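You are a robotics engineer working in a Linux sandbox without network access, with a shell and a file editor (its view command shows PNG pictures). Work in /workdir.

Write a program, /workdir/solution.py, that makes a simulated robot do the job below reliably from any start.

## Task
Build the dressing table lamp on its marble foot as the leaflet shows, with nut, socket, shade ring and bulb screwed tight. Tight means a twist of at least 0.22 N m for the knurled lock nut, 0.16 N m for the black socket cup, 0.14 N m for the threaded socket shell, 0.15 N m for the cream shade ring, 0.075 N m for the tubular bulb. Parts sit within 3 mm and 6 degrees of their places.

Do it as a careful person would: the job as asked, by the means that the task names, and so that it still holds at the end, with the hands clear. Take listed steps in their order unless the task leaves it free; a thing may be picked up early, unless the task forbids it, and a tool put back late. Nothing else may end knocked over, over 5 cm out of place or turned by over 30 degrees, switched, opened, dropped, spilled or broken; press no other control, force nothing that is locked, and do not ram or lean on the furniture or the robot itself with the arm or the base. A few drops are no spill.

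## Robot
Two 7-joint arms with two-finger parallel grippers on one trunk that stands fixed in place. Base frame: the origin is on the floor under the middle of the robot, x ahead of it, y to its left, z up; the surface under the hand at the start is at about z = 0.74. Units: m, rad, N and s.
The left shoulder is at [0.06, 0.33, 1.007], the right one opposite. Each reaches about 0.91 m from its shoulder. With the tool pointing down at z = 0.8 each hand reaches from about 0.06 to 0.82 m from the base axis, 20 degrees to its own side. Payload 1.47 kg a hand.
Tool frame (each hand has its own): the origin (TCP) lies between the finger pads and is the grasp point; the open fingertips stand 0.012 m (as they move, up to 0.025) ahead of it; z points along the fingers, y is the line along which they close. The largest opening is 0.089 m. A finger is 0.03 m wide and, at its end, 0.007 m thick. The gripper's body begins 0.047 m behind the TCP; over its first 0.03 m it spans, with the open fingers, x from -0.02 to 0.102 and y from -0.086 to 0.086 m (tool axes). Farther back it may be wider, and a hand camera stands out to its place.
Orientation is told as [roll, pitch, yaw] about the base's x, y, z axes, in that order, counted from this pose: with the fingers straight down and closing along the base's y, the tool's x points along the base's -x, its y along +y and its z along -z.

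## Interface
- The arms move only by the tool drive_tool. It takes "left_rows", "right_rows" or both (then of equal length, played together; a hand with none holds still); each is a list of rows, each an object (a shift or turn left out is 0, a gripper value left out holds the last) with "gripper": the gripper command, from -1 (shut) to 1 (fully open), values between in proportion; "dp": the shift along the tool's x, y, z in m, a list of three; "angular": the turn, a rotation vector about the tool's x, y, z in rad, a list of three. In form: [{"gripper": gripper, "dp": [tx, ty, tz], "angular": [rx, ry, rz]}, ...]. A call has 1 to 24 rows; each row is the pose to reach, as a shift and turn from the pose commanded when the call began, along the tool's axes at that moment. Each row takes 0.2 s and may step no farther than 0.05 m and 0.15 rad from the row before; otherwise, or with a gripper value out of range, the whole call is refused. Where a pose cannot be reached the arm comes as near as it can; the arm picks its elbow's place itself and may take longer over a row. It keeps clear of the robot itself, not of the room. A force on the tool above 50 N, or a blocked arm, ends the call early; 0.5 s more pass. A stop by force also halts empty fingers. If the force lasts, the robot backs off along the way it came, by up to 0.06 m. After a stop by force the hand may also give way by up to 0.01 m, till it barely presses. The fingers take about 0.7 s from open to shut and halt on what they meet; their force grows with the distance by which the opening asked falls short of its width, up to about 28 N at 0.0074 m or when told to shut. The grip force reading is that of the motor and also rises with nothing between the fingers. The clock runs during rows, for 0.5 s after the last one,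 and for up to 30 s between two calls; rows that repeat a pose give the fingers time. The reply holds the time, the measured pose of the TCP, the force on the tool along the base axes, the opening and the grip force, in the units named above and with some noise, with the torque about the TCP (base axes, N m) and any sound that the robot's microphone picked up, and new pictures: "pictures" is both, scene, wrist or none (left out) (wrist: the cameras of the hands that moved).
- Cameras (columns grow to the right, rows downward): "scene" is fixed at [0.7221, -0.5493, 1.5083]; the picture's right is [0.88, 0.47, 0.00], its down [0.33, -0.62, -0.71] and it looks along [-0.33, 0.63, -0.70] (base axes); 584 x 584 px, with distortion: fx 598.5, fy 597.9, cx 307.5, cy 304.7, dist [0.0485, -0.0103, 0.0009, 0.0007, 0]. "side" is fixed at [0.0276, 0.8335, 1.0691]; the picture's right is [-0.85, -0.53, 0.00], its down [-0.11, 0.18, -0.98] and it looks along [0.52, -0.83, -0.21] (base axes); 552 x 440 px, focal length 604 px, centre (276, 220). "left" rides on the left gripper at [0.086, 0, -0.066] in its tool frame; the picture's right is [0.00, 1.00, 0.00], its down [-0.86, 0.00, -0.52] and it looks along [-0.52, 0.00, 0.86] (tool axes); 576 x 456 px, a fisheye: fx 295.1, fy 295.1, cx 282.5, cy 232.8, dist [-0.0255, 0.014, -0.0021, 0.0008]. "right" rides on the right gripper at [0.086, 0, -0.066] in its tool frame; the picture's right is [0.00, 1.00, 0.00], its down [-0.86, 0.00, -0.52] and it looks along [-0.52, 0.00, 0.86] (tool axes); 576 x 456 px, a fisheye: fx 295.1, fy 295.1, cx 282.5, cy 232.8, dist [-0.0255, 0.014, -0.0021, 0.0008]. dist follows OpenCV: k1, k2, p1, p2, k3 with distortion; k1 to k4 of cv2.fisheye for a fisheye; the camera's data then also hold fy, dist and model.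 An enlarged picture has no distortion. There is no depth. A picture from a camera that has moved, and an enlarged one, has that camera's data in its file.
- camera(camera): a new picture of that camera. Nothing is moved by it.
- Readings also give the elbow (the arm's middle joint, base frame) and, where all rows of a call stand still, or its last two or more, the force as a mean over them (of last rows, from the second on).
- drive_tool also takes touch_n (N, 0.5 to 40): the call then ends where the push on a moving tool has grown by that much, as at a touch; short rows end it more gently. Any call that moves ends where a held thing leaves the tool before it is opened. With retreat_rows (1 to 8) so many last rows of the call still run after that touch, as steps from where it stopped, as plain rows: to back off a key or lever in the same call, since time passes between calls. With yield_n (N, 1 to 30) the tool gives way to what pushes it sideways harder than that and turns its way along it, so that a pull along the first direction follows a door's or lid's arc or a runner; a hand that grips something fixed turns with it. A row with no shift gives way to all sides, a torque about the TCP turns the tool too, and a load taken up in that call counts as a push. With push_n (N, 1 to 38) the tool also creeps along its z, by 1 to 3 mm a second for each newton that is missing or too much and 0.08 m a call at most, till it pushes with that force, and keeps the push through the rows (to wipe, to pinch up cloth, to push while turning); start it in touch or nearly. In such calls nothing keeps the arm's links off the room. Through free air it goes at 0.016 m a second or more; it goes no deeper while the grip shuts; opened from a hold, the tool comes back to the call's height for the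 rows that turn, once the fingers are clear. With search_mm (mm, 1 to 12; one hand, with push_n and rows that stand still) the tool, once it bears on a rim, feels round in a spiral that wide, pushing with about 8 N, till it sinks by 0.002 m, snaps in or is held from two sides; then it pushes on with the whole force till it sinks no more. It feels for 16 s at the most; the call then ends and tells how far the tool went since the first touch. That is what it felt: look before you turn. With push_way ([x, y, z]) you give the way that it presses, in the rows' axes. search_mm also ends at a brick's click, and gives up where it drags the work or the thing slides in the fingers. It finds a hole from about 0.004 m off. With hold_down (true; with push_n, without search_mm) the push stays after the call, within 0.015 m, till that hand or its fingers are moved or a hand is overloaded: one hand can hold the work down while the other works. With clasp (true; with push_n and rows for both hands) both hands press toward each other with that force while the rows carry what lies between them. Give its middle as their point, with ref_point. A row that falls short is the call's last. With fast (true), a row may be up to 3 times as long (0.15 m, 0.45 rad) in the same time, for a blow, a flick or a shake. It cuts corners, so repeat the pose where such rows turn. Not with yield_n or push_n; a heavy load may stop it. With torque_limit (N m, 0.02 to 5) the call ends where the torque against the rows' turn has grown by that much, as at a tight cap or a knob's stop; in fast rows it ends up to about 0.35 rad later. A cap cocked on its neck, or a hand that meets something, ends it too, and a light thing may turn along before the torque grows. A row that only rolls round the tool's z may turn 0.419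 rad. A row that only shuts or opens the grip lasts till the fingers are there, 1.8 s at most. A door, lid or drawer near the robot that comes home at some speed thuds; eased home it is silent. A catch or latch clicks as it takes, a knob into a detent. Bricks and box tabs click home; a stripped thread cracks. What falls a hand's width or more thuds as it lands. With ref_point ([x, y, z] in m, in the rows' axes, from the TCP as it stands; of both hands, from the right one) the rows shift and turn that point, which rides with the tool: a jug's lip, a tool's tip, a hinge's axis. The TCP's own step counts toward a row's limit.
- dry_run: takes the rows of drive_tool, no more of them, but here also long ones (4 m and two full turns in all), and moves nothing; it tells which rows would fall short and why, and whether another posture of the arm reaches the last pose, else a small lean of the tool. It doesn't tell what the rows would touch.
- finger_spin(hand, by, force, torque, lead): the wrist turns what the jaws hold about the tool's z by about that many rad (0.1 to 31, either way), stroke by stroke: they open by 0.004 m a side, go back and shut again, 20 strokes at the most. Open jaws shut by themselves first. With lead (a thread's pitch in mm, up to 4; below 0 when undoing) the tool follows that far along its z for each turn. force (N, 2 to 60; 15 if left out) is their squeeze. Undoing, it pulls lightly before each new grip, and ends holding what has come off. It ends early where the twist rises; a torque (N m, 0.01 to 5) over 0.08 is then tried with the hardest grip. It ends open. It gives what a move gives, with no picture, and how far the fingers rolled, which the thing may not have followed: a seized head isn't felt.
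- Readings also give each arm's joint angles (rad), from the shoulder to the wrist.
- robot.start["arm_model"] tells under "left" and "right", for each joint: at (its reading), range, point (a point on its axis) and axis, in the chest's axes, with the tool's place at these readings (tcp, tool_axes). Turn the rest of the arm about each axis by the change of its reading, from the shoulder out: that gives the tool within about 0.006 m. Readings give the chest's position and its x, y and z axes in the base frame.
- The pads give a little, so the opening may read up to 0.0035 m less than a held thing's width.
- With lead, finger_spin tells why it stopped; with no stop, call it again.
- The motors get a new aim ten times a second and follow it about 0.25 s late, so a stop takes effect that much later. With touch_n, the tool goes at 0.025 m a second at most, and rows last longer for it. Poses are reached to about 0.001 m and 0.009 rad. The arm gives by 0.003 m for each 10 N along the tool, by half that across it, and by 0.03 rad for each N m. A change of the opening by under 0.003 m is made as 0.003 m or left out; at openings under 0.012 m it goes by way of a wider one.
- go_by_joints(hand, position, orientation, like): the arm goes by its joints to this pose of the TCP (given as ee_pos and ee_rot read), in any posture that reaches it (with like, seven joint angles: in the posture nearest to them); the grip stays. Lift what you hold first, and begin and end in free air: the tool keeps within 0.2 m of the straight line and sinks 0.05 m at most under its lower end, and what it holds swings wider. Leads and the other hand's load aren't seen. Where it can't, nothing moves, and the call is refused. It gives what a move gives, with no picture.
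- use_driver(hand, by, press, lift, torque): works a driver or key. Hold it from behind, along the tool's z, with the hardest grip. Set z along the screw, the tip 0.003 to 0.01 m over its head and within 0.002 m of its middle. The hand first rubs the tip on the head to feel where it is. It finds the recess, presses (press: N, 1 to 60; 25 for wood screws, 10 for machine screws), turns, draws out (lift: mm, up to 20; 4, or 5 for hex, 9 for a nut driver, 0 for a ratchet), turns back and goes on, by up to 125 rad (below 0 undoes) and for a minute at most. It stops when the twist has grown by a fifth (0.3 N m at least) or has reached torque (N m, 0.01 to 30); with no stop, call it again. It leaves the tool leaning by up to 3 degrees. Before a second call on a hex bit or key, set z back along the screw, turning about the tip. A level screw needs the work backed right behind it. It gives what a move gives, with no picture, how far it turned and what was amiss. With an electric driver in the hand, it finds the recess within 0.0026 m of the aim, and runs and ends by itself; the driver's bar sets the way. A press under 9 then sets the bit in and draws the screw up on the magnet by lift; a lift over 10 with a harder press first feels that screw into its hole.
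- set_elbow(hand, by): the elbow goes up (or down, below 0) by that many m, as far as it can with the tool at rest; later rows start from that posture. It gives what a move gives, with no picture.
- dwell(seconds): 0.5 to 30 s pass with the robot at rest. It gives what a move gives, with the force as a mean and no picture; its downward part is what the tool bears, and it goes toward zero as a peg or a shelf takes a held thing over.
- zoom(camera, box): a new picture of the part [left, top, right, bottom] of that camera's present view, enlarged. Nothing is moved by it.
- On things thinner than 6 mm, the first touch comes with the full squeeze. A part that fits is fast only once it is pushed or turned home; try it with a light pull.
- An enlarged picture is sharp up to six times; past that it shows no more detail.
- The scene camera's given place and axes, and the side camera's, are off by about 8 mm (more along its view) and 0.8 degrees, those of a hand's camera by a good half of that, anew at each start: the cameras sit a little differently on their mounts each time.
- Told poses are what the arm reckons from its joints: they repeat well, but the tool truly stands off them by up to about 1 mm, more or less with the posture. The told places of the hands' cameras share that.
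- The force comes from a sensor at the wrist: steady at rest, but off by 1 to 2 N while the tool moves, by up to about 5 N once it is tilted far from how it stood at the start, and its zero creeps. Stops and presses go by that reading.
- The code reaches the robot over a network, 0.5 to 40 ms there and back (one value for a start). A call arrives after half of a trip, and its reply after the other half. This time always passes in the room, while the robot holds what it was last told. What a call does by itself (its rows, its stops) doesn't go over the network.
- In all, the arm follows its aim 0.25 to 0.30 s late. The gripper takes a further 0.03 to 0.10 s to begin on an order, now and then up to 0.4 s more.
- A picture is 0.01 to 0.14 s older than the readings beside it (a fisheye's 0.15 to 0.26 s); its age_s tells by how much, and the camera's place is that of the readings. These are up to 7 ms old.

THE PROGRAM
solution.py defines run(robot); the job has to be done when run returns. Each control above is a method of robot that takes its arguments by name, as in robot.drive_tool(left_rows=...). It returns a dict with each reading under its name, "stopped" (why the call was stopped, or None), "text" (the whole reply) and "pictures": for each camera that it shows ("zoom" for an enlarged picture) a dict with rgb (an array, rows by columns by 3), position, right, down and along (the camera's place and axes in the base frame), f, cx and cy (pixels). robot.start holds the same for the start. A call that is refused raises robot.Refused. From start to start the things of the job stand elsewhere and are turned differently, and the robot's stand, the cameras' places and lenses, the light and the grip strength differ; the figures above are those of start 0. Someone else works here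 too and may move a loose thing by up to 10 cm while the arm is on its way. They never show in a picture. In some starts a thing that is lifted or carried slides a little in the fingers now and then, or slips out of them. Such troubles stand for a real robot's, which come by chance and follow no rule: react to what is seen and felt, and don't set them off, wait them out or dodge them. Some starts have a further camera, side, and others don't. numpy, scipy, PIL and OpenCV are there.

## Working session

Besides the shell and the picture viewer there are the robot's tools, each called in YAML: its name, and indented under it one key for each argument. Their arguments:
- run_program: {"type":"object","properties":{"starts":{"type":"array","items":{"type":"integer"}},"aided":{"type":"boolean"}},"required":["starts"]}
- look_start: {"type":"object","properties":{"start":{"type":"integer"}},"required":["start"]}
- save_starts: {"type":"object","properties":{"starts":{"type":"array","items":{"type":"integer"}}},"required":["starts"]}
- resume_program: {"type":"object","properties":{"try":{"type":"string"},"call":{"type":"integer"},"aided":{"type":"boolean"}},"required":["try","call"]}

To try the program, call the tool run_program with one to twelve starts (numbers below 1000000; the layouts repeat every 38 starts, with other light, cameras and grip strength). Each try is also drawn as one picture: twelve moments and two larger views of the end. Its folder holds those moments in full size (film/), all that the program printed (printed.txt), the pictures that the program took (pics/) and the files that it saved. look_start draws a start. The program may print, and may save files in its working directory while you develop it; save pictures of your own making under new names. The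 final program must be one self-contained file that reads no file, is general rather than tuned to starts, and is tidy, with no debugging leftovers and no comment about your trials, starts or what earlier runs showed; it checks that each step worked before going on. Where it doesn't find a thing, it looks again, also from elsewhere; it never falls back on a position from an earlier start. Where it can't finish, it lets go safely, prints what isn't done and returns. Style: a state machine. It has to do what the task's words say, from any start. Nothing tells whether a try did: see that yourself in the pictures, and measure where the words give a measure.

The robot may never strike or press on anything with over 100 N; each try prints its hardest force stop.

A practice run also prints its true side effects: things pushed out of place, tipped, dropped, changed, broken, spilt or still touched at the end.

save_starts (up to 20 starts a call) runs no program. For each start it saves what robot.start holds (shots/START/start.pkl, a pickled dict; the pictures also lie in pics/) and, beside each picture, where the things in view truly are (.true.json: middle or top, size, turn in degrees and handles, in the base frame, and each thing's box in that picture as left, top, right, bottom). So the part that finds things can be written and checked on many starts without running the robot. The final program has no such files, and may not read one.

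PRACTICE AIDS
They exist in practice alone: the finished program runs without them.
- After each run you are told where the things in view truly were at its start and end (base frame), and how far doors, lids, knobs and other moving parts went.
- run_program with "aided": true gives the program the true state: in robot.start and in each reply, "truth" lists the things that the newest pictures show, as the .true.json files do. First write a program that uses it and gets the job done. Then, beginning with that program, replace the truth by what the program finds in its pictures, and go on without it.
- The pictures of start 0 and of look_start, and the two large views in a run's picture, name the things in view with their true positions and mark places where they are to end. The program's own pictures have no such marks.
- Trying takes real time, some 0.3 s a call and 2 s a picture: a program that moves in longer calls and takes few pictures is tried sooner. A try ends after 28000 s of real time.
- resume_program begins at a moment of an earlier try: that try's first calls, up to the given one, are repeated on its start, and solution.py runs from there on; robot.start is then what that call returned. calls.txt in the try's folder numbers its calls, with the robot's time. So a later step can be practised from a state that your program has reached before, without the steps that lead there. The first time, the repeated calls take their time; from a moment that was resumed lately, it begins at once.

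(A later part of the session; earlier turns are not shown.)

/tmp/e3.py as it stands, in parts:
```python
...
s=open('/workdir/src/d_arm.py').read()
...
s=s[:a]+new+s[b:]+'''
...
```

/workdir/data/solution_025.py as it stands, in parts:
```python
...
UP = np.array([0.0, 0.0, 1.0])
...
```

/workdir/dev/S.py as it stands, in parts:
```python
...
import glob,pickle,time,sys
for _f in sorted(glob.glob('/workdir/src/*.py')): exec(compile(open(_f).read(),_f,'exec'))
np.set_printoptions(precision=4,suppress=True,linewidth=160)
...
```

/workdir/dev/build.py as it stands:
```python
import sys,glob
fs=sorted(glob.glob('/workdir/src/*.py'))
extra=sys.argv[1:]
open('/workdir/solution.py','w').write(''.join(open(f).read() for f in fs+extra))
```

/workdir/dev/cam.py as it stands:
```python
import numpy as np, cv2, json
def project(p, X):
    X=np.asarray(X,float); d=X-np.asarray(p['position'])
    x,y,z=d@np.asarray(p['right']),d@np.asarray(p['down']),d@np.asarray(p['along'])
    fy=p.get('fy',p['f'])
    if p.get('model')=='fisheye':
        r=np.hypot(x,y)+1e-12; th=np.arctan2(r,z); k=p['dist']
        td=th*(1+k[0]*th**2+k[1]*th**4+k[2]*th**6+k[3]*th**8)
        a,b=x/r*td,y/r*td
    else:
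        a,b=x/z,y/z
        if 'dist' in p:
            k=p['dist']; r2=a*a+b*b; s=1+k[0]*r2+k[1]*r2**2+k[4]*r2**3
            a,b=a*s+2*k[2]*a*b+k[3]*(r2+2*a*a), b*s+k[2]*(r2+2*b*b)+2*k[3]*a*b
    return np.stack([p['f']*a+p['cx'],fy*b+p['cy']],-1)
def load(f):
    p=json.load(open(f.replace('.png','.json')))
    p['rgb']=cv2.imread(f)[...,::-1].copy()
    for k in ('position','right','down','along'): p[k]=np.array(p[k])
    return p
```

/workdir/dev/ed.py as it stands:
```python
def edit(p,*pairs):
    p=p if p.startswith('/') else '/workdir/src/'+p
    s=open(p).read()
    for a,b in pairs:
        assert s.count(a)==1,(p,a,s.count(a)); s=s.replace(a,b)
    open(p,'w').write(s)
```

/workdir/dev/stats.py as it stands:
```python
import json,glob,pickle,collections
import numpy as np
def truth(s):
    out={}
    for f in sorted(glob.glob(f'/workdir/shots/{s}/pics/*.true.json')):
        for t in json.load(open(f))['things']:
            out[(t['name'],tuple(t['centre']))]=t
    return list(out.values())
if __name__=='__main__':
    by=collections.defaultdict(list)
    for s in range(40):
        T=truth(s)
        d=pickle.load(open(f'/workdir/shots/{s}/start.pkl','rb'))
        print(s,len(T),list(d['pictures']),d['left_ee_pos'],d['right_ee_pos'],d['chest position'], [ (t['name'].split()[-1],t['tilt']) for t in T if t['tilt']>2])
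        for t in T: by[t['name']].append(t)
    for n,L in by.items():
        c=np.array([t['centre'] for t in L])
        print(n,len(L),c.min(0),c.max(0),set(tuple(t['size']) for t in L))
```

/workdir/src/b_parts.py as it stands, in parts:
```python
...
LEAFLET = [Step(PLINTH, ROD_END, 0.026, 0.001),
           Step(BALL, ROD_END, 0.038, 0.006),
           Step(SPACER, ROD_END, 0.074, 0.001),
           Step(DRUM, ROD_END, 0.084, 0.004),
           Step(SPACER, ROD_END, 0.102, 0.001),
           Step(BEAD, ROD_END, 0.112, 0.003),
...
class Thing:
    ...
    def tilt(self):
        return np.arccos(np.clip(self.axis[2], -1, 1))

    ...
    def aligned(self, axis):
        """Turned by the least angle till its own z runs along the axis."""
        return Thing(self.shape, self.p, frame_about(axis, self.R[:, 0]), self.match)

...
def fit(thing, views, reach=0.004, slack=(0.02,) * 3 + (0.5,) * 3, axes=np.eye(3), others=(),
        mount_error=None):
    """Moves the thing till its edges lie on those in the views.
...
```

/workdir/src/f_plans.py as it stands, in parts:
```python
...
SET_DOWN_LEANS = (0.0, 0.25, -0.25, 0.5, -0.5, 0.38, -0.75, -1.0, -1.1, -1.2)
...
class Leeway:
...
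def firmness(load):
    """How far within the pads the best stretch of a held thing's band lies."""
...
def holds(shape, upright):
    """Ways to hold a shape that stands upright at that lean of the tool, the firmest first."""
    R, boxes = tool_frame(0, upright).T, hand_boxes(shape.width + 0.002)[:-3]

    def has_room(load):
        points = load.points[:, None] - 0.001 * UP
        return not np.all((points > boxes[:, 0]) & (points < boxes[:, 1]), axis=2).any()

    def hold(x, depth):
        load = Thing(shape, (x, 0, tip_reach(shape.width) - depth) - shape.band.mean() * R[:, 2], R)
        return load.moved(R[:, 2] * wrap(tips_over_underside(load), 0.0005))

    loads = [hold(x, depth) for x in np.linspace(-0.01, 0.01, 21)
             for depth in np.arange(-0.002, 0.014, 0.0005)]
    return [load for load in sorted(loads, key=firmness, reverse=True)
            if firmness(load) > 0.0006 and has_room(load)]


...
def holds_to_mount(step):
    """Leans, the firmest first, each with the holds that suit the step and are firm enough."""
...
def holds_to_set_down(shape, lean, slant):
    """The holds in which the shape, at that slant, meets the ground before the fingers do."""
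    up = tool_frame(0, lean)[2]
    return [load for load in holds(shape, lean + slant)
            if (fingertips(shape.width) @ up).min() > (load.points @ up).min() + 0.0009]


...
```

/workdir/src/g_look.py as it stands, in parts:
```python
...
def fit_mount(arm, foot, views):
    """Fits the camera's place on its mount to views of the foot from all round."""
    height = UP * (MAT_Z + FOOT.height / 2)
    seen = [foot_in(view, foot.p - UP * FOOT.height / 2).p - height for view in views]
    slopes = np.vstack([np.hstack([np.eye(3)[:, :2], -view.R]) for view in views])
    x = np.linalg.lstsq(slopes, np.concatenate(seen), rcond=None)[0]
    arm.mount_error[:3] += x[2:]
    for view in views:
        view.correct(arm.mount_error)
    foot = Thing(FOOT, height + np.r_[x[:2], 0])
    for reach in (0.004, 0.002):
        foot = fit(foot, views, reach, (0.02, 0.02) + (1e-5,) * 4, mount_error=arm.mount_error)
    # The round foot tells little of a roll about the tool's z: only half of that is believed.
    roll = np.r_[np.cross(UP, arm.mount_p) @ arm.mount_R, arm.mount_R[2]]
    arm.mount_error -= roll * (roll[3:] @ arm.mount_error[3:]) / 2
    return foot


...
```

```bash
cd /workdir/dev
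cp -r ../src ../data/src_025; grep -n "def aligned" -A5 ../src/b_parts.py; grep -n "def place_lamp" -A9 ../src/e_bench.py
cat > t54.py <<'EOF'
from S import *
out={}
for st in LEAFLET:
    for lean,loads in holds_to_mount(st).items(): out[st.shape.name,st.seat,'mount',round(lean,2)]=(loads[0].p,firmness(loads[0]),len(loads))
for sh in {st.shape for st in LEAFLET}:
    for lean in SET_DOWN_LEANS:
        for slant in (0,np.pi/2,-np.pi/2):
            loads=holds_to_set_down(sh,lean,slant)
            if loads: out[sh.name,0,'down%+.1f'%slant,round(lean,2)]=(loads[0].p,firmness(loads[0]),len(loads))
pickle.dump(out,open(sys.argv[1],'wb'))
EOF
export OMP_NUM_THREADS=1; time python3 t54.py /tmp/h_old.pkl
python3 - <<'EOF'
from ed import edit
edit('f_plans.py',
('''    def has_room(load):
        points = load.points[:, None] - 0.001 * UP
        return not np.all((points > boxes[:, 0]) & (points < boxes[:, 1]), axis=2).any()
''','''    def has_room(load, beside_pads=0.0):
        points, spare = load.points[:, None] - 0.001 * UP, (beside_pads, 0, 0)
        inside = (points > boxes[:, 0] - spare) & (points < boxes[:, 1] + spare)
        return not inside.all(axis=2).any()
'''),
('''    return [load for load in sorted(loads, key=firmness, reverse=True)
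            if firmness(load) > 0.0006 and has_room(load)]
''','''    return sorted((load for load in loads if firmness(load) > 0.0006 and has_room(load)),
                  key=lambda load: -firmness(load) - 0.0003 * has_room(load, 0.004))
'''))
edit('g_look.py',
('''    for reach in (0.004, 0.002):
        foot = fit(foot, views, reach, (0.02, 0.02) + (1e-5,) * 4, mount_error=arm.mount_error)
''','''    # The foot may tilt in the fit: that takes up what the arm misjudges of its own tilt.
    for reach in (0.004, 0.002):
        foot = fit(foot, views, reach, (0.02, 0.02, 1e-5) * 2, mount_error=arm.mount_error)
'''),
('''[3:]) / 2
    return foot
''','''[3:]) / 2
    return foot.aligned(UP)
'''))
EOF
time python3 t54.py /tmp/h_new.pkl; python3 - <<'EOF'
import pickle,numpy as np,collections
a,b=(pickle.load(open('/tmp/h_%s.pkl'%n,'rb')) for n in('old','new'))
print(len(a),len(b),set(a)^set(b),'order same',[k for k in a if k[2]=='mount']==[k for k in b if k[2]=='mount']); g=collections.defaultdict(list)
for k in a:
    if k in b and np.linalg.norm(a[k][0]-b[k][0])>1e-5: g[k[0],k[2]].append('%+.2f:%s/%+.2f'%(k[3],np.round(1000*(b[k][0]-a[k][0])[[0,2]],1).tolist(),1000*(b[k][1]-a[k][1])))
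for k in sorted(g): print(k,' '.join(g[k])[:210])
EOF
```

```text
289:    def aligned(self, axis):
290-        """Turned by the least angle till its own z runs along the axis."""
291-        return Thing(self.shape, self.p, frame_about(axis, self.R[:, 0]), self.match)
292-
293-    def edges(self, view, spacing):
294-        places, directions, outer = self.shape.edges((view.p - self.p) @ self.R, spacing)
164:    def place_lamp(self, foot):
165-        self.lamp = [foot] + [part.moved(foot.p - self.foot.p) for part in self.lamp[1:]]
166-
167-    def on_lamp(self, height):
168-        return np.r_[self.foot.p[:2], height]
169-
170-    @property
171-    def lamp_top(self):
172-        return max(thing.points[:, 2].max() for thing in self.lamp)
173-Traceback (most recent call last):
  File "/workdir/dev/t54.py", line 4, in <module>
    for lean,loads in holds_to_mount(st).items(): out[st.shape.name,st.seat,'mount',round(lean,2)]=(loads[0].p,firmness(loads[0]),len(loads))
                                                                                                    ~~~~~^^^
IndexError: list index out of range

real	0m4.794s
user	0m4.713s
sys	0m0.064s
Traceback (most recent call last):
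  File "/workdir/dev/t54.py", line 4, in <module>
    for lean,loads in holds_to_mount(st).items(): out[st.shape.name,st.seat,'mount',round(lean,2)]=(loads[0].p,firmness(loads[0]),len(loads))
                                                                                                    ~~~~~^^^
IndexError: list index out of range

real	0m6.851s
user	0m6.776s
sys	0m0.054s
Traceback (most recent call last):
  File "<stdin>", line 2, in <module>
  File "<stdin>", line 2, in <genexpr>
FileNotFoundError: [Errno 2] No such file or directory: '/tmp/h_old.pkl'
```

```bash
cd /workdir/dev; export OMP_NUM_THREADS=1; sed -i "s/for lean,loads in holds_to_mount(st).items():/for lean,loads in [x for x in holds_to_mount(st).items() if x[1]]:/" t54.py
sed 's#/workdir/src/#/workdir/data/src_025/#' S.py > S_old.py; sed 's/from S import/from S_old import/' t54.py > t54o.py
time python3 t54o.py /tmp/h_old.pkl; time python3 t54.py /tmp/h_new.pkl; cat > t55.py <<'EOF'
import pickle,numpy as np,collections
a,b=(pickle.load(open('/tmp/h_%s.pkl'%n,'rb')) for n in('old','new'))
print(len(a),len(b),set(a)^set(b),'order same',[k for k in a if k[2]=='mount']==[k for k in b if k[2]=='mount']); g=collections.defaultdict(list)
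for k in a:
    if k in b and np.linalg.norm(a[k][0]-b[k][0])>1e-5: g[k[0],k[2]].append('%+.2f:%s/%+.2f'%(k[3],np.round(1000*(b[k][0]-a[k][0])[[0,2]],1).tolist(),1000*(b[k][1]-a[k][1])))
for k in sorted(g): print(k,' '.join(g[k])[:170])
EOF
python3 t55.py
```

```text
469 469 set() order same True
('socket shell', 'down+0.0') -0.75:[-2.0, 1.5]/-0.11 -1.00:[-2.2, 2.1]/-0.15 -1.10:[-3.0, 3.0]/-0.17 -1.20:[-4.0, -0.5]/-0.19
('socket shell', 'down+1.6') +0.00:[4.0, 0.0]/-0.16 +0.25:[3.9, -1.0]/-0.20 -0.25:[4.0, 0.5]/-0.20 +0.50:[3.8, -1.4]/-0.26 +0.38:[4.0, -2.0]/-0.21 -0.75:[0.9, 0.5]/-0.07
('socket shell', 'down-1.6') +0.00:[-4.0, 0.0]/-0.16 +0.25:[-4.0, 0.5]/-0.20 -0.25:[-3.9, -1.0]/-0.20 -0.50:[-3.8, -1.4]/-0.26 +0.38:[-3.7, 1.4]/-0.23
('socket shell', 'mount') +0.55:[-0.9, 0.6]/-0.00 -0.55:[0.9, 0.6]/-0.00 +0.64:[0.1, 0.6]/-0.02
real	0m59.664s
user	0m59.516s
sys	0m0.120s

real	1m25.120s
user	1m25.026s
sys	0m0.084s
```

```bash
cd /workdir; python3 dev/build.py; python3 dev/unused.py; diff data/solution_025.py solution.py; cp solution.py data/solution_030.py
```

```text
undefined set() long []
1470,1472c1470,1473
<     def has_room(load):
<         points = load.points[:, None] - 0.001 * UP
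<         return not np.all((points > boxes[:, 0]) & (points < boxes[:, 1]), axis=2).any()
---
>     def has_room(load, beside_pads=0.0):
>         points, spare = load.points[:, None] - 0.001 * UP, (beside_pads, 0, 0)
>         inside = (points > boxes[:, 0] - spare) & (points < boxes[:, 1] + spare)
>         return not inside.all(axis=2).any()
1480,1481c1481,1482
<     return [load for load in sorted(loads, key=firmness, reverse=True)
<             if firmness(load) > 0.0006 and has_room(load)]
---
>     return sorted((load for load in loads if firmness(load) > 0.0006 and has_room(load)),
>                   key=lambda load: -firmness(load) - 0.0003 * has_room(load, 0.004))
1670a1672
>     # The foot may tilt in the fit: that takes up what the arm misjudges of its own tilt.
1672c1674
<         foot = fit(foot, views, reach, (0.02, 0.02) + (1e-5,) * 4, mount_error=arm.mount_error)
---
>         foot = fit(foot, views, reach, (0.02, 0.02, 1e-5) * 2, mount_error=arm.mount_error)
1676c1678
<     return foot
---
>     return foot.aligned(UP)
```

run_program:
  starts: [272,310,297,266,261,264,267,268,271,294,288,286]

```text
start 272: the program ran to its end; ended at 1716 s after 788 calls; force stops 0; side effects: none; picture: runs/030_start272/film.png
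truly, at the start (base frame, m): brass plinth middle [0.255, 0.047, 0.755], turned 138.0 degrees; teal ceramic ball middle [0.531, 0.052, 0.767], turned 153.0 degrees; brass spacer middle [0.318, 0.039, 0.754], turned 77.0 degrees; walnut drum middle [0.282, 0.128, 0.758], turned 174.0 degrees; brass spacer middle [0.391, 0.133, 0.754], turned -49.0 degrees; pink ceramic bead middle [0.443, 0.092, 0.76], turned -14.0 degrees; porcelain core middle [0.27, -0.184, 0.769], turned 75.0 degrees; brass gallery dish middle [0.311, -0.347, 0.754], turned 88.0 degrees; amber glass chimney middle [0.542, -0.171, 0.791], turned -177.0 degrees; brass crown middle [0.508, -0.055, 0.763], turned -90.0 degrees; knurled lock nut middle [0.254, -0.046, 0.754], turned -47.0 degrees; black socket cup middle [0.189, -0.109, 0.752], turned 29.0 degrees; threaded socket shell middle [0.518, -0.435, 0.754], turned 171.0 degrees; cream shade ring middle [0.503, -0.244, 0.758], turned 107.0 degrees; tubular bulb middle [0.426, -0.337, 0.783], turned -149.0 degrees; marble lamp foot middle [0.393, -0.085, 0.825], turned -90.0 degrees
truly, at the end (base frame, m): brass plinth middle [0.393, -0.085, 0.781], turned 137.0 degrees; teal ceramic ball middle [0.393, -0.086, 0.805], turned -48.0 degrees; brass spacer middle [0.393, -0.086, 0.828], turned 76.0 degrees; walnut drum middle [0.394, -0.085, 0.842], turned 173.0 degrees; brass spacer middle [0.394, -0.085, 0.856], turned -50.0 degrees; pink ceramic bead middle [0.394, -0.085, 0.872], turned -14.0 degrees; porcelain core middle [0.393, -0.085, 0.925], turned 85.0 degrees; brass gallery dish middle [0.394, -0.085, 0.928], turned 79.0 degrees; amber glass chimney middle [0.395, -0.086, 0.968], turned -177.0 degrees; brass crown middle [0.395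, -0.086, 1.018], turned -90.0 degrees; knurled lock nut middle [0.393, -0.085, 0.888], turned -64.0 degrees; black socket cup middle [0.393, -0.085, 0.906], turned -90.0 degrees; threaded socket shell middle [0.393, -0.085, 0.931], turned 103.0 degrees; cream shade ring middle [0.393, -0.085, 0.935], turned 93.0 degrees; tubular bulb middle [0.393, -0.085, 0.964], turned -157.0 degrees; yellow t-shirt middle [0.55, -0.628, 0.775], its own corners (two of the hem, then the upper outer ends) [[0.524, -0.586, 0.741], [0.561, -0.625, 0.741], [0.523, -0.741, 0.741], [0.514, -0.658, 0.741]], the middle of its top edge [0.529, -0.66, 0.798], 16% lying open
Trouble: the teal ball has slipped out of the fingers.
Trouble: the teal ball is not in sight.
Trouble: the teal ball is not in sight.
Trouble: stopped in row 5 (left hand): the held thing left the tool; the commanded pose is now the measured one.
Trouble: the teal ball has slipped out of the fingers.
The lamp is built.

start 310: the program ran to its end; ended at 1536 s after 623 calls; force stops 0; side effects: none; picture: runs/030_start310/film.png
truly, at the start (base frame, m): brass plinth middle [0.255, 0.047, 0.755], turned 138.0 degrees; teal ceramic ball middle [0.531, 0.052, 0.767], turned 153.0 degrees; brass spacer middle [0.318, 0.039, 0.754], turned 77.0 degrees; walnut drum middle [0.282, 0.128, 0.758], turned 174.0 degrees; brass spacer middle [0.391, 0.133, 0.754], turned -49.0 degrees; pink ceramic bead middle [0.443, 0.092, 0.76], turned -14.0 degrees; porcelain core middle [0.27, -0.184, 0.769], turned 75.0 degrees; brass gallery dish middle [0.311, -0.347, 0.754], turned 88.0 degrees; amber glass chimney middle [0.542, -0.171, 0.791], turned -177.0 degrees; brass crown middle [0.508, -0.055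, 0.763], turned -90.0 degrees; knurled lock nut middle [0.254, -0.046, 0.754], turned -47.0 degrees; black socket cup middle [0.189, -0.109, 0.752], turned 29.0 degrees; threaded socket shell middle [0.518, -0.435, 0.754], turned 171.0 degrees; cream shade ring middle [0.503, -0.244, 0.758], turned 107.0 degrees; tubular bulb middle [0.426, -0.337, 0.783], turned -149.0 degrees; marble lamp foot middle [0.393, -0.085, 0.825], turned -90.0 degrees
truly, at the end (base frame, m): brass plinth middle [0.393, -0.085, 0.781], turned 136.0 degrees; teal ceramic ball middle [0.393, -0.086, 0.805], turned 153.0 degrees; brass spacer middle [0.394, -0.085, 0.856], turned 76.0 degrees; walnut drum middle [0.394, -0.085, 0.842], turned 173.0 degrees; brass spacer middle [0.394, -0.085, 0.828], turned -46.0 degrees; pink ceramic bead middle [0.394, -0.085, 0.872], turned -14.0 degrees; porcelain core middle [0.393, -0.085, 0.925], turned 109.0 degrees; brass gallery dish middle [0.394, -0.085, 0.928], turned 81.0 degrees; amber glass chimney middle [0.393, -0.086, 0.968], turned -177.0 degrees; brass crown middle [0.394, -0.086, 1.018], turned -90.0 degrees; knurled lock nut middle [0.393, -0.085, 0.888], turned -60.0 degrees; black socket cup middle [0.393, -0.085, 0.906], turned -66.0 degrees; threaded socket shell middle [0.393, -0.085, 0.931], turned 101.0 degrees; cream shade ring middle [0.393, -0.085, 0.935], turned 97.0 degrees; tubular bulb middle [0.393, -0.085, 0.964], turned -156.0 degrees; yellow t-shirt middle [0.55, -0.628, 0.775], its own corners (two of the hem, then the upper outer ends) [[0.524, -0.586, 0.741], [0.561, -0.625, 0.741], [0.523, -0.741, 0.741], [0.514, -0.658, 0.741]], the middle of its top edge [0.529, -0.66, 0.798], 16% lying open
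Trouble: the socket cup is not where it was.
Trouble: the socket cup is not where it was.
Trouble: the socket cup is hard to come by.
The lamp is built.

start 297: the program ran to its end; ended at 1349 s after 529 calls; force stops 0; side effects: none; picture: runs/030_start297/film.png
truly, at the start (base frame, m): brass plinth middle [0.316, 0.255, 0.755], turned 89.0 degrees; teal ceramic ball middle [0.48, 0.207, 0.767], turned 180.0 degrees; brass spacer middle [0.264, 0.184, 0.754], turned -75.0 degrees; walnut drum middle [0.36, 0.13, 0.758], turned 5.0 degrees; brass spacer middle [0.261, 0.124, 0.754], turned 1.0 degrees; pink ceramic bead middle [0.394, 0.277, 0.76], turned -142.0 degrees; porcelain core middle [0.251, 0.009, 0.769], turned -60.0 degrees; brass gallery dish middle [0.344, -0.239, 0.754], turned -167.0 degrees; amber glass chimney middle [0.496, -0.128, 0.791], turned -159.0 degrees; brass crown middle [0.559, 0.161, 0.759], turned 52.0 degrees; knurled lock nut middle [0.412, 0.214, 0.754], turned 102.0 degrees; black socket cup middle [0.513, -0.005, 0.761], turned 163.0 degrees; threaded socket shell middle [0.266, -0.314, 0.762], turned -19.0 degrees; cream shade ring middle [0.537, -0.294, 0.756], turned 70.0 degrees; tubular bulb middle [0.348, -0.146, 0.783], turned 163.0 degrees; marble lamp foot middle [0.393, 0.015, 0.825], turned -90.0 degrees
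truly, at the end (base frame, m): brass plinth middle [0.392, 0.015, 0.781], turned 89.0 degrees; teal ceramic ball middle [0.393, 0.014, 0.805], turned 177.0 degrees; brass spacer middle [0.393, 0.015, 0.856], turned -75.0 degrees; walnut drum middle [0.393, 0.014, 0.842], turned -1.0 degrees; brass spacer middle [0.393, 0.015, 0.828], turned 0.0 degrees; pink ceramic bead middle [0.393, 0.015, 0.872], turned -142.0 degrees; porcelain core middle [0.393, 0.015, 0.925], turned -23.0 degrees; brass gallery dish middle [0.394, 0.014, 0.928], turned -173.0 degrees; amber glass chimney middle [0.394, 0.014, 0.968], turned -158.0 degrees; brass crown middle [0.394, 0.014, 1.018], turned 95.0 degrees; knurled lock nut middle [0.393, 0.015, 0.888], turned 85.0 degrees; black socket cup middle [0.393, 0.015, 0.906], turned 162.0 degrees; cream shade ring middle [0.393, 0.015, 0.935], turned 129.0 degrees; tubular bulb middle [0.393, 0.015, 0.964], turned 158.0 degrees; yellow t-shirt middle [0.55, -0.528, 0.775], its own corners (two of the hem, then the upper outer ends) [[0.523, -0.486, 0.741], [0.56, -0.526, 0.741], [0.523, -0.641, 0.741], [0.514, -0.558, 0.741]], the middle of its top edge [0.529, -0.56, 0.798], 16% lying open
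Trouble: the brass crown has slipped out of the fingers.
The lamp is built.

start 266: the program ran to its end; ended at 1260 s after 471 calls; force stops 0; side effects: none; picture: runs/030_start266/film.png
truly, at the start (base frame, m): brass plinth middle [0.343, 0.305, 0.755], turned -90.0 degrees; teal ceramic ball middle [0.489, 0.205, 0.767], turned 116.0 degrees; brass spacer middle [0.342, 0.243, 0.754], turned 88.0 degrees; walnut drum middle [0.582, 0.282, 0.758], turned 158.0 degrees; brass spacer middle [0.287, 0.239, 0.751], turned -28.0 degrees; pink ceramic bead middle [0.305, 0.161, 0.76], turned 177.0 degrees; porcelain core middle [0.255, -0.037, 0.751], turned -87.0 degrees; brass gallery dish middle [0.347, -0.254, 0.752], turned -149.0 degrees; amber glass chimney middle [0.59, -0.048, 0.791], turned -172.0 degrees; brass crown middle [0.59, 0.072, 0.763], turned 180.0 degrees; knurled lock nut middle [0.436, 0.299, 0.754], turned -92.0 degrees; black socket cup middle [0.612, 0.133, 0.752], turned -84.0 degrees; threaded socket shell middle [0.425, -0.122, 0.767], turned -90.0 degrees; cream shade ring middle [0.354, -0.154, 0.758], turned 175.0 degrees; tubular bulb middle [0.57, -0.133, 0.783], turned -132.0 degrees; marble lamp foot middle [0.443, 0.065, 0.825], turned -90.0 degrees
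truly, at the end (base frame, m): brass plinth middle [0.444, 0.065, 0.781], turned -91.0 degrees; teal ceramic ball middle [0.443, 0.064, 0.805], turned 116.0 degrees; brass spacer middle [0.443, 0.064, 0.828], turned 87.0 degrees; walnut drum middle [0.443, 0.064, 0.842], turned 158.0 degrees; brass spacer middle [0.443, 0.064, 0.856], turned -62.0 degrees; pink ceramic bead middle [0.443, 0.064, 0.872], turned 177.0 degrees; porcelain core middle [0.443, 0.065, 0.925], turned -175.0 degrees; brass gallery dish middle [0.443, 0.066, 0.928], turned -149.0 degrees; amber glass chimney middle [0.443, 0.065, 0.968], turned -172.0 degrees; brass crown middle [0.444, 0.066, 1.018], turned 179.0 degrees; knurled lock nut middle [0.443, 0.065, 0.888], turned -111.0 degrees; black socket cup middle [0.443, 0.065, 0.906], turned -80.0 degrees; threaded socket shell middle [0.443, 0.065, 0.931], turned -88.0 degrees; cream shade ring middle [0.443, 0.065, 0.935], turned 164.0 degrees; tubular bulb middle [0.443, 0.065, 0.964], turned -140.0 degrees; yellow t-shirt middle [0.6, -0.478, 0.775], its own corners (two of the hem, then the upper outer ends) [[0.574, -0.436, 0.741], [0.611, -0.475, 0.741], [0.573, -0.591, 0.741], [0.564, -0.508, 0.741]], the middle of its top edge [0.579, -0.51, 0.798], 16% lying open
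The lamp is built.

start 261: the program ran to its end; ended at 1277 s after 504 calls; force stops 0; side effects: none; picture: runs/030_start261/film.png
truly, at the start (base frame, m): brass plinth middle [0.398, 0.275, 0.755], turned 7.0 degrees; teal ceramic ball middle [0.615, 0.188, 0.767], turned 101.0 degrees; brass spacer middle [0.457, 0.303, 0.754], turned -173.0 degrees; walnut drum middle [0.585, 0.266, 0.758], turned 53.0 degrees; brass spacer middle [0.7, 0.136, 0.75], turned 132.0 degrees; pink ceramic bead middle [0.408, 0.188, 0.76], turned -82.0 degrees; porcelain core middle [0.374, 0.065, 0.76], turned 131.0 degrees; brass gallery dish middle [0.43, -0.228, 0.754], turned 175.0 degrees; amber glass chimney middle [0.746, -0.06, 0.764], turned -96.0 degrees; brass crown middle [0.704, 0.251, 0.76], turned 147.0 degrees; knurled lock nut middle [0.484, 0.21, 0.754], turned -33.0 degrees; black socket cup middle [0.604, -0.047, 0.761], turned 28.0 degrees; threaded socket shell middle [0.656, -0.132, 0.767], turned 2.0 degrees; cream shade ring middle [0.446, -0.092, 0.758], turned 26.0 degrees; tubular bulb middle [0.599, -0.115, 0.783], turned -148.0 degrees; yellow t-shirt middle [0.7, -0.478, 0.775], its own corners (two of the hem, then the upper outer ends) [[0.674, -0.436, 0.741], [0.711, -0.475, 0.741], [0.673, -0.591, 0.741], [0.664, -0.508, 0.741]], the middle of its top edge [0.679, -0.51, 0.798], 16% lying open
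truly, at the end (base frame, m): brass plinth middle [0.542, 0.064, 0.781], turned -11.0 degrees; teal ceramic ball middle [0.542, 0.065, 0.805], turned 102.0 degrees; brass spacer middle [0.542, 0.064, 0.828], turned -173.0 degrees; walnut drum middle [0.543, 0.065, 0.842], turned 53.0 degrees; brass spacer middle [0.542, 0.065, 0.856], turned 165.0 degrees; pink ceramic bead middle [0.543, 0.064, 0.872], turned -83.0 degrees; porcelain core middle [0.543, 0.065, 0.925], turned 117.0 degrees; brass gallery dish middle [0.542, 0.065, 0.928], turned 164.0 degrees; amber glass chimney middle [0.543, 0.065, 0.968], turned -141.0 degrees; brass crown middle [0.543, 0.065, 1.018], turned -153.0 degrees; knurled lock nut middle [0.543, 0.065, 0.888], turned -53.0 degrees; black socket cup middle [0.543, 0.065, 0.906], turned 32.0 degrees; threaded socket shell middle [0.543, 0.065, 0.931], turned 1.0 degrees; cream shade ring middle [0.543, 0.065, 0.935], turned 11.0 degrees; tubular bulb middle [0.543, 0.065, 0.964], turned -158.0 degrees
Trouble: the mat and the table are not in view.
Trouble: the mat and the table are not in view.
Trouble: the mat and the table are not in view.
Trouble: the mat and the table are not in view.
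The lamp is built.

start 264: the program ran to its end; ended at 1310 s after 520 calls; force stops 0; side effects: none; picture: runs/030_start264/film.png
truly, at the start (base frame, m): brass plinth middle [0.393, 0.105, 0.755], turned -90.0 degrees; teal ceramic ball middle [0.356, -0.023, 0.767], turned 28.0 degrees; brass spacer middle [0.424, 0.053, 0.754], turned -55.0 degrees; walnut drum middle [0.573, 0.105, 0.758], turned -90.0 degrees; brass spacer middle [0.649, 0.073, 0.751], turned 129.0 degrees; pink ceramic bead middle [0.642, -0.069, 0.76], turned -29.0 degrees; porcelain core middle [0.331, -0.126, 0.76], turned 150.0 degrees; brass gallery dish middle [0.444, -0.365, 0.754], turned -9.0 degrees; amber glass chimney middle [0.623, -0.234, 0.791], turned -122.0 degrees; brass crown middle [0.551, -0.009, 0.763], turned -6.0 degrees; knurled lock nut middle [0.647, -0.121, 0.752], turned -177.0 degrees; black socket cup middle [0.347, -0.204, 0.761], turned 154.0 degrees; threaded socket shell middle [0.628, -0.465, 0.762], turned -68.0 degrees; cream shade ring middle [0.629, -0.391, 0.758], turned 70.0 degrees; tubular bulb middle [0.542, -0.462, 0.774], turned -151.0 degrees; marble lamp foot middle [0.493, -0.135, 0.825], turned -90.0 degrees
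truly, at the end (base frame, m): brass plinth middle [0.492, -0.136, 0.781], turned -45.0 degrees; teal ceramic ball middle [0.492, -0.136, 0.805], turned 28.0 degrees; brass spacer middle [0.493, -0.136, 0.828], turned -10.0 degrees; walnut drum middle [0.493, -0.136, 0.842], turned -90.0 degrees; brass spacer middle [0.493, -0.136, 0.856], turned 178.0 degrees; pink ceramic bead middle [0.493, -0.136, 0.872], turned -29.0 degrees; porcelain core middle [0.492, -0.136, 0.925], turned 149.0 degrees; brass gallery dish middle [0.493, -0.136, 0.928], turned -13.0 degrees; amber glass chimney middle [0.493, -0.136, 0.968], turned -123.0 degrees; brass crown middle [0.494, -0.136, 1.018], turned -7.0 degrees; knurled lock nut middle [0.492, -0.136, 0.888], turned 48.0 degrees; black socket cup middle [0.492, -0.136, 0.906], turned 154.0 degrees; threaded socket shell middle [0.492, -0.136, 0.931], turned -18.0 degrees; cream shade ring middle [0.492, -0.136, 0.935], turned 63.0 degrees; tubular bulb middle [0.492, -0.136, 0.964], turned -155.0 degrees
The lamp is built.

start 267: the program ran to its end; ended at 1398 s after 563 calls; force stops 0; side effects: none; picture: runs/030_start267/film.png
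truly, at the start (base frame, m): brass plinth middle [0.424, 0.084, 0.755], turned -4.0 degrees; teal ceramic ball middle [0.623, 0.015, 0.767], turned -90.0 degrees; brass spacer middle [0.531, -0.023, 0.754], turned 112.0 degrees; walnut drum middle [0.65, 0.082, 0.758], turned -172.0 degrees; brass spacer middle [0.704, 0.048, 0.749], turned 3.0 degrees; pink ceramic bead middle [0.557, 0.048, 0.76], turned 151.0 degrees; porcelain core middle [0.683, -0.192, 0.769], turned 12.0 degrees; brass gallery dish middle [0.46, -0.447, 0.753], turned 162.0 degrees; amber glass chimney middle [0.744, -0.27, 0.763], turned 76.0 degrees; brass crown middle [0.677, -0.061, 0.763], turned -135.0 degrees; knurled lock nut middle [0.425, 0.013, 0.754], turned -173.0 degrees; black socket cup middle [0.338, -0.262, 0.752], turned -31.0 degrees; threaded socket shell middle [0.553, -0.353, 0.767], turned -30.0 degrees; cream shade ring middle [0.695, -0.435, 0.756], turned 12.0 degrees; tubular bulb middle [0.479, -0.38, 0.783], turned -145.0 degrees; marble lamp foot middle [0.543, -0.135, 0.825], turned -90.0 degrees
truly, at the end (base frame, m): brass plinth middle [0.543, -0.136, 0.781], turned 42.0 degrees; teal ceramic ball middle [0.544, -0.135, 0.805], turned -75.0 degrees; brass spacer middle [0.544, -0.135, 0.828], turned 111.0 degrees; walnut drum middle [0.544, -0.135, 0.842], turned -113.0 degrees; brass spacer middle [0.543, -0.135, 0.856], turned 12.0 degrees; pink ceramic bead middle [0.544, -0.135, 0.872], turned 150.0 degrees; porcelain core middle [0.543, -0.135, 0.925], turned 0.0 degrees; brass gallery dish middle [0.544, -0.135, 0.928], turned -60.0 degrees; amber glass chimney middle [0.544, -0.136, 0.968], turned 2.0 degrees; brass crown middle [0.543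, -0.135, 1.018], turned -120.0 degrees; knurled lock nut middle [0.543, -0.135, 0.888], turned 169.0 degrees; black socket cup middle [0.543, -0.135, 0.906], turned -85.0 degrees; threaded socket shell middle [0.543, -0.135, 0.931], turned -32.0 degrees; cream shade ring middle [0.543, -0.135, 0.935], turned 81.0 degrees; tubular bulb middle [0.543, -0.135, 0.964], turned -152.0 degrees
Trouble: the teal ball has slipped out of the fingers.
Trouble: the brass spacer is not where it was.
The lamp is built.

start 268: the program ran to its end; ended at 1289 s after 506 calls; force stops 0; side effects: none; picture: runs/030_start268/film.png
truly, at the start (base frame, m): brass plinth middle [0.558, 0.119, 0.755], turned 21.0 degrees; teal ceramic ball middle [0.641, 0.13, 0.767], turned 65.0 degrees; brass spacer middle [0.62, 0.196, 0.754], turned -119.0 degrees; walnut drum middle [0.522, 0.207, 0.758], turned 89.0 degrees; brass spacer middle [0.419, 0.116, 0.754], turned 17.0 degrees; pink ceramic bead middle [0.346, 0.106, 0.76], turned 84.0 degrees; porcelain core middle [0.323, -0.222, 0.76], turned 151.0 degrees; brass gallery dish middle [0.359, -0.312, 0.754], turned 134.0 degrees; amber glass chimney middle [0.545, -0.175, 0.791], turned -113.0 degrees; brass crown middle [0.656, -0.03, 0.759], turned -145.0 degrees; knurled lock nut middle [0.378, 0.015, 0.754], turned -90.0 degrees; black socket cup middle [0.284, -0.064, 0.752], turned -121.0 degrees; threaded socket shell middle [0.602, -0.372, 0.758], turned 175.0 degrees; cream shade ring middle [0.666, -0.202, 0.749], turned -116.0 degrees; tubular bulb middle [0.605, -0.314, 0.783], turned -118.0 degrees; marble lamp foot middle [0.493, -0.035, 0.825], turned -90.0 degrees
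truly, at the end (base frame, m): brass plinth middle [0.493, -0.035, 0.781], turned 24.0 degrees; teal ceramic ball middle [0.494, -0.035, 0.805], turned 64.0 degrees; brass spacer middle [0.493, -0.035, 0.828], turned -119.0 degrees; walnut drum middle [0.494, -0.035, 0.842], turned 90.0 degrees; brass spacer middle [0.493, -0.035, 0.856], turned 16.0 degrees; pink ceramic bead middle [0.493, -0.035, 0.872], turned 84.0 degrees; porcelain core middle [0.493, -0.035, 0.925], turned -175.0 degrees; brass gallery dish middle [0.494, -0.035, 0.928], turned 128.0 degrees; amber glass chimney middle [0.494, -0.035, 0.968], turned -113.0 degrees; brass crown middle [0.494, -0.035, 1.018], turned -146.0 degrees; knurled lock nut middle [0.493, -0.035, 0.888], turned -116.0 degrees; black socket cup middle [0.493, -0.035, 0.906], turned -170.0 degrees; threaded socket shell middle [0.493, -0.035, 0.931], turned 173.0 degrees; cream shade ring middle [0.493, -0.035, 0.935], turned -127.0 degrees; tubular bulb middle [0.493, -0.035, 0.964], turned -126.0 degrees
The lamp is built.

start 271: the program ran to its end; ended at 1370 s after 540 calls; force stops 0; side effects: none; picture: runs/030_start271/film.png
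truly, at the start (base frame, m): brass plinth middle [0.239, 0.249, 0.754], turned 4.0 degrees; teal ceramic ball middle [0.56, 0.145, 0.763], turned 48.0 degrees; brass spacer middle [0.267, 0.019, 0.754], turned 168.0 degrees; walnut drum middle [0.548, 0.015, 0.757], turned -107.0 degrees; brass spacer middle [0.552, 0.216, 0.75], turned 60.0 degrees; pink ceramic bead middle [0.335, 0.203, 0.76], turned 145.0 degrees; porcelain core middle [0.534, -0.135, 0.769], turned 46.0 degrees; brass gallery dish middle [0.31, -0.208, 0.754], turned -179.0 degrees; amber glass chimney middle [0.611, -0.079, 0.764], turned 82.0 degrees; brass crown middle [0.466, 0.169, 0.763], turned -169.0 degrees; knurled lock nut middle [0.278, 0.109, 0.754], turned 170.0 degrees; black socket cup middle [0.275, -0.081, 0.761], turned -111.0 degrees; threaded socket shell middle [0.429, -0.165, 0.767], turned 134.0 degrees; cream shade ring middle [0.555, -0.222, 0.755], turned 76.0 degrees; tubular bulb middle [0.557, -0.276, 0.774], turned 12.0 degrees; marble lamp foot middle [0.393, 0.015, 0.825], turned -90.0 degrees
truly, at the end (base frame, m): brass plinth middle [0.392, 0.015, 0.781], turned -33.0 degrees; teal ceramic ball middle [0.392, 0.015, 0.805], turned -38.0 degrees; brass spacer middle [0.393, 0.015, 0.856], turned 166.0 degrees; walnut drum middle [0.393, 0.015, 0.842], turned -57.0 degrees; brass spacer middle [0.392, 0.015, 0.828], turned 49.0 degrees; pink ceramic bead middle [0.393, 0.015, 0.872], turned 143.0 degrees; porcelain core middle [0.392, 0.015, 0.925], turned 73.0 degrees; brass gallery dish middle [0.393, 0.015, 0.928], turned 177.0 degrees; amber glass chimney middle [0.392, 0.015, 0.968], turned 47.0 degrees; brass crown middle [0.392, 0.015, 1.018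], turned -169.0 degrees; knurled lock nut middle [0.392, 0.015, 0.888], turned 146.0 degrees; black socket cup middle [0.392, 0.015, 0.906], turned -103.0 degrees; threaded socket shell middle [0.392, 0.015, 0.931], turned 138.0 degrees; cream shade ring middle [0.392, 0.015, 0.935], turned 89.0 degrees; tubular bulb middle [0.392, 0.015, 0.964], turned 13.0 degrees; yellow t-shirt middle [0.55, -0.528, 0.775], its own corners (two of the hem, then the upper outer ends) [[0.524, -0.486, 0.741], [0.561, -0.525, 0.741], [0.523, -0.641, 0.741], [0.514, -0.558, 0.741]], the middle of its top edge [0.529, -0.56, 0.798], 16% lying open
Trouble: the right arm fell short.
The lamp is built.

start 294: the program ran to its end; ended at 1314 s after 514 calls; force stops 0; side effects: none; picture: runs/030_start294/film.png
truly, at the start (base frame, m): brass plinth middle [0.343, 0.105, 0.755], turned -90.0 degrees; teal ceramic ball middle [0.566, 0.006, 0.767], turned -143.0 degrees; brass spacer middle [0.294, -0.136, 0.754], turned -83.0 degrees; walnut drum middle [0.496, 0.104, 0.758], turned -148.0 degrees; brass spacer middle [0.296, 0.051, 0.754], turned 111.0 degrees; pink ceramic bead middle [0.404, 0.029, 0.76], turned -156.0 degrees; porcelain core middle [0.573, -0.262, 0.769], turned -83.0 degrees; brass gallery dish middle [0.314, -0.341, 0.754], turned 145.0 degrees; amber glass chimney middle [0.653, -0.173, 0.764], turned 91.0 degrees; brass crown middle [0.602, -0.083, 0.76], turned 87.0 degrees; knurled lock nut middle [0.325, -0.029, 0.754], turned -148.0 degrees; black socket cup middle [0.275, -0.238, 0.752], turned 113.0 degrees; threaded socket shell middle [0.609, -0.344, 0.758], turned -133.0 degrees; cream shade ring middle [0.426, -0.355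, 0.758], turned 32.0 degrees; tubular bulb middle [0.326, -0.44, 0.783], turned -27.0 degrees; marble lamp foot middle [0.443, -0.135, 0.825], turned -90.0 degrees
truly, at the end (base frame, m): brass plinth middle [0.443, -0.136, 0.781], turned -30.0 degrees; teal ceramic ball middle [0.443, -0.136, 0.805], turned -143.0 degrees; brass spacer middle [0.443, -0.136, 0.856], turned -83.0 degrees; walnut drum middle [0.443, -0.135, 0.842], turned -148.0 degrees; brass spacer middle [0.443, -0.135, 0.828], turned 111.0 degrees; pink ceramic bead middle [0.443, -0.135, 0.872], turned -157.0 degrees; porcelain core middle [0.443, -0.135, 0.925], turned -66.0 degrees; brass gallery dish middle [0.443, -0.135, 0.928], turned 138.0 degrees; amber glass chimney middle [0.444, -0.135, 0.968], turned 108.0 degrees; brass crown middle [0.444, -0.135, 1.018], turned 102.0 degrees; knurled lock nut middle [0.443, -0.135, 0.888], turned -166.0 degrees; black socket cup middle [0.443, -0.135, 0.906], turned 119.0 degrees; threaded socket shell middle [0.443, -0.135, 0.931], turned -135.0 degrees; cream shade ring middle [0.443, -0.135, 0.935], turned 21.0 degrees; tubular bulb middle [0.443, -0.135, 0.964], turned -36.0 degrees
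Trouble: there is no free way for the right arm.
The lamp is built.

start 288: the program ran to its end; ended at 1459 s after 571 calls; force stops 0; side effects: none; picture: runs/030_start288/film.png
truly, at the start (base frame, m): brass plinth middle [0.526, 0.267, 0.755], turned -6.0 degrees; teal ceramic ball middle [0.453, 0.167, 0.767], turned 76.0 degrees; brass spacer middle [0.528, 0.172, 0.754], turned 86.0 degrees; walnut drum middle [0.608, 0.229, 0.754], turned -65.0 degrees; brass spacer middle [0.289, 0.161, 0.752], turned 99.0 degrees; pink ceramic bead middle [0.586, 0.135, 0.76], turned 173.0 degrees; porcelain core middle [0.555, -0.01, 0.769], turned 155.0 degrees; brass gallery dish middle [0.342, -0.144, 0.754], turned 96.0 degrees; amber glass chimney middle [0.648, -0.1, 0.763], turned 92.0 degrees; brass crown middle [0.558, 0.045, 0.763], turned -90.0 degrees; knurled lock nut middle [0.289, 0.244, 0.752], turned 163.0 degrees; black socket cup middle [0.657, -0.017, 0.752], turned 90.0 degrees; threaded socket shell middle [0.478, -0.186, 0.767], turned -97.0 degrees; cream shade ring middle [0.585, -0.29, 0.757], turned -161.0 degrees; tubular bulb middle [0.497, -0.313, 0.774], turned 12.0 degrees; marble lamp foot middle [0.443, 0.015, 0.825], turned -90.0 degrees
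truly, at the end (base frame, m): brass plinth middle [0.443, 0.014, 0.781], turned -7.0 degrees; teal ceramic ball middle [0.443, 0.014, 0.805], turned 75.0 degrees; brass spacer middle [0.443, 0.014, 0.828], turned 86.0 degrees; walnut drum middle [0.443, 0.014, 0.842], turned -11.0 degrees; brass spacer middle [0.443, 0.014, 0.856], turned -48.0 degrees; pink ceramic bead middle [0.443, 0.015, 0.872], turned 172.0 degrees; porcelain core middle [0.443, 0.014, 0.925], turned 138.0 degrees; brass gallery dish middle [0.443, 0.015, 0.928], turned 94.0 degrees; amber glass chimney middle [0.443, 0.014, 0.968], turned 18.0 degrees; brass crown middle [0.444, 0.014, 1.018], turned -90.0 degrees; knurled lock nut middle [0.443, 0.014, 0.888], turned -152.0 degrees; black socket cup middle [0.443, 0.014, 0.906], turned 143.0 degrees; threaded socket shell middle [0.443, 0.014, 0.931], turned -96.0 degrees; cream shade ring middle [0.443, 0.014, 0.935], turned -56.0 degrees; tubular bulb middle [0.443, 0.014, 0.964], turned 8.0 degrees; yellow t-shirt middle [0.6, -0.528, 0.775], its own corners (two of the hem, then the upper outer ends) [[0.573, -0.486, 0.741], [0.61, -0.526, 0.741], [0.573, -0.641, 0.741], [0.564, -0.558, 0.741]], the middle of its top edge [0.579, -0.56, 0.798], 16% lying open
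The lamp is built.

start 286: the program ran to its end; ended at 1374 s after 566 calls; force stops 0; side effects: none; picture: runs/030_start286/film.png
truly, at the start (base frame, m): brass plinth middle [0.286, 0.212, 0.753], turned -55.0 degrees; teal ceramic ball middle [0.283, 0.31, 0.764], turned 61.0 degrees; brass spacer middle [0.378, 0.299, 0.754], turned -1.0 degrees; walnut drum middle [0.568, 0.099, 0.758], turned -94.0 degrees; brass spacer middle [0.461, 0.329, 0.754], turned -55.0 degrees; pink ceramic bead middle [0.398, 0.187, 0.76], turned 1.0 degrees; porcelain core middle [0.31, -0.058, 0.769], turned 41.0 degrees; brass gallery dish middle [0.403, -0.166, 0.754], turned 158.0 degrees; amber glass chimney middle [0.645, -0.08, 0.763], turned 71.0 degrees; brass crown middle [0.6, 0.277, 0.761], turned 71.0 degrees; knurled lock nut middle [0.606, 0.155, 0.749], turned 82.0 degrees; black socket cup middle [0.466, -0.048, 0.761], turned -174.0 degrees; threaded socket shell middle [0.54, -0.149, 0.767], turned 9.0 degrees; cream shade ring middle [0.319, -0.306, 0.749], turned -86.0 degrees; tubular bulb middle [0.556, -0.208, 0.783], turned 5.0 degrees; marble lamp foot middle [0.443, 0.065, 0.825], turned -90.0 degrees
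truly, at the end (base frame, m): brass plinth middle [0.443, 0.064, 0.781], turned -37.0 degrees; teal ceramic ball middle [0.443, 0.064, 0.805], turned -130.0 degrees; brass spacer middle [0.443, 0.065, 0.828], turned -9.0 degrees; walnut drum middle [0.443, 0.064, 0.842], turned -95.0 degrees; brass spacer middle [0.443, 0.064, 0.856], turned -56.0 degrees; pink ceramic bead middle [0.443, 0.065, 0.872], turned 0.0 degrees; porcelain core middle [0.443, 0.065, 0.925], turned 1.0 degrees; brass gallery dish middle [0.443, 0.064, 0.928], turned 154.0 degrees; amber glass chimney middle [0.443, 0.065, 0.968], turned 20.0 degrees; brass crown middle [0.443, 0.065, 1.018], turned -169.0 degrees; knurled lock nut middle [0.443, 0.065, 0.888], turned -176.0 degrees; black socket cup middle [0.443, 0.065, 0.906], turned -175.0 degrees; threaded socket shell middle [0.443, 0.065, 0.931], turned 1.0 degrees; cream shade ring middle [0.443, 0.065, 0.935], turned -93.0 degrees; tubular bulb middle [0.443, 0.065, 0.964], turned 14.0 degrees; yellow t-shirt middle [0.6, -0.478, 0.775], its own corners (two of the hem, then the upper outer ends) [[0.573, -0.436, 0.741], [0.61, -0.476, 0.741], [0.573, -0.591, 0.741], [0.564, -0.508, 0.741]], the middle of its top edge [0.579, -0.51, 0.798], 16% lying open
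Trouble: stopped in row 6 (left hand): the held thing left the tool; the commanded pose is now the measured one.
Trouble: the brass plinth has slipped out of the fingers.
Trouble: stopped in row 5 (left hand): the held thing left the tool; the commanded pose is now the measured one.
Trouble: the brass plinth has slipped out of the fingers.
The lamp is built.
```

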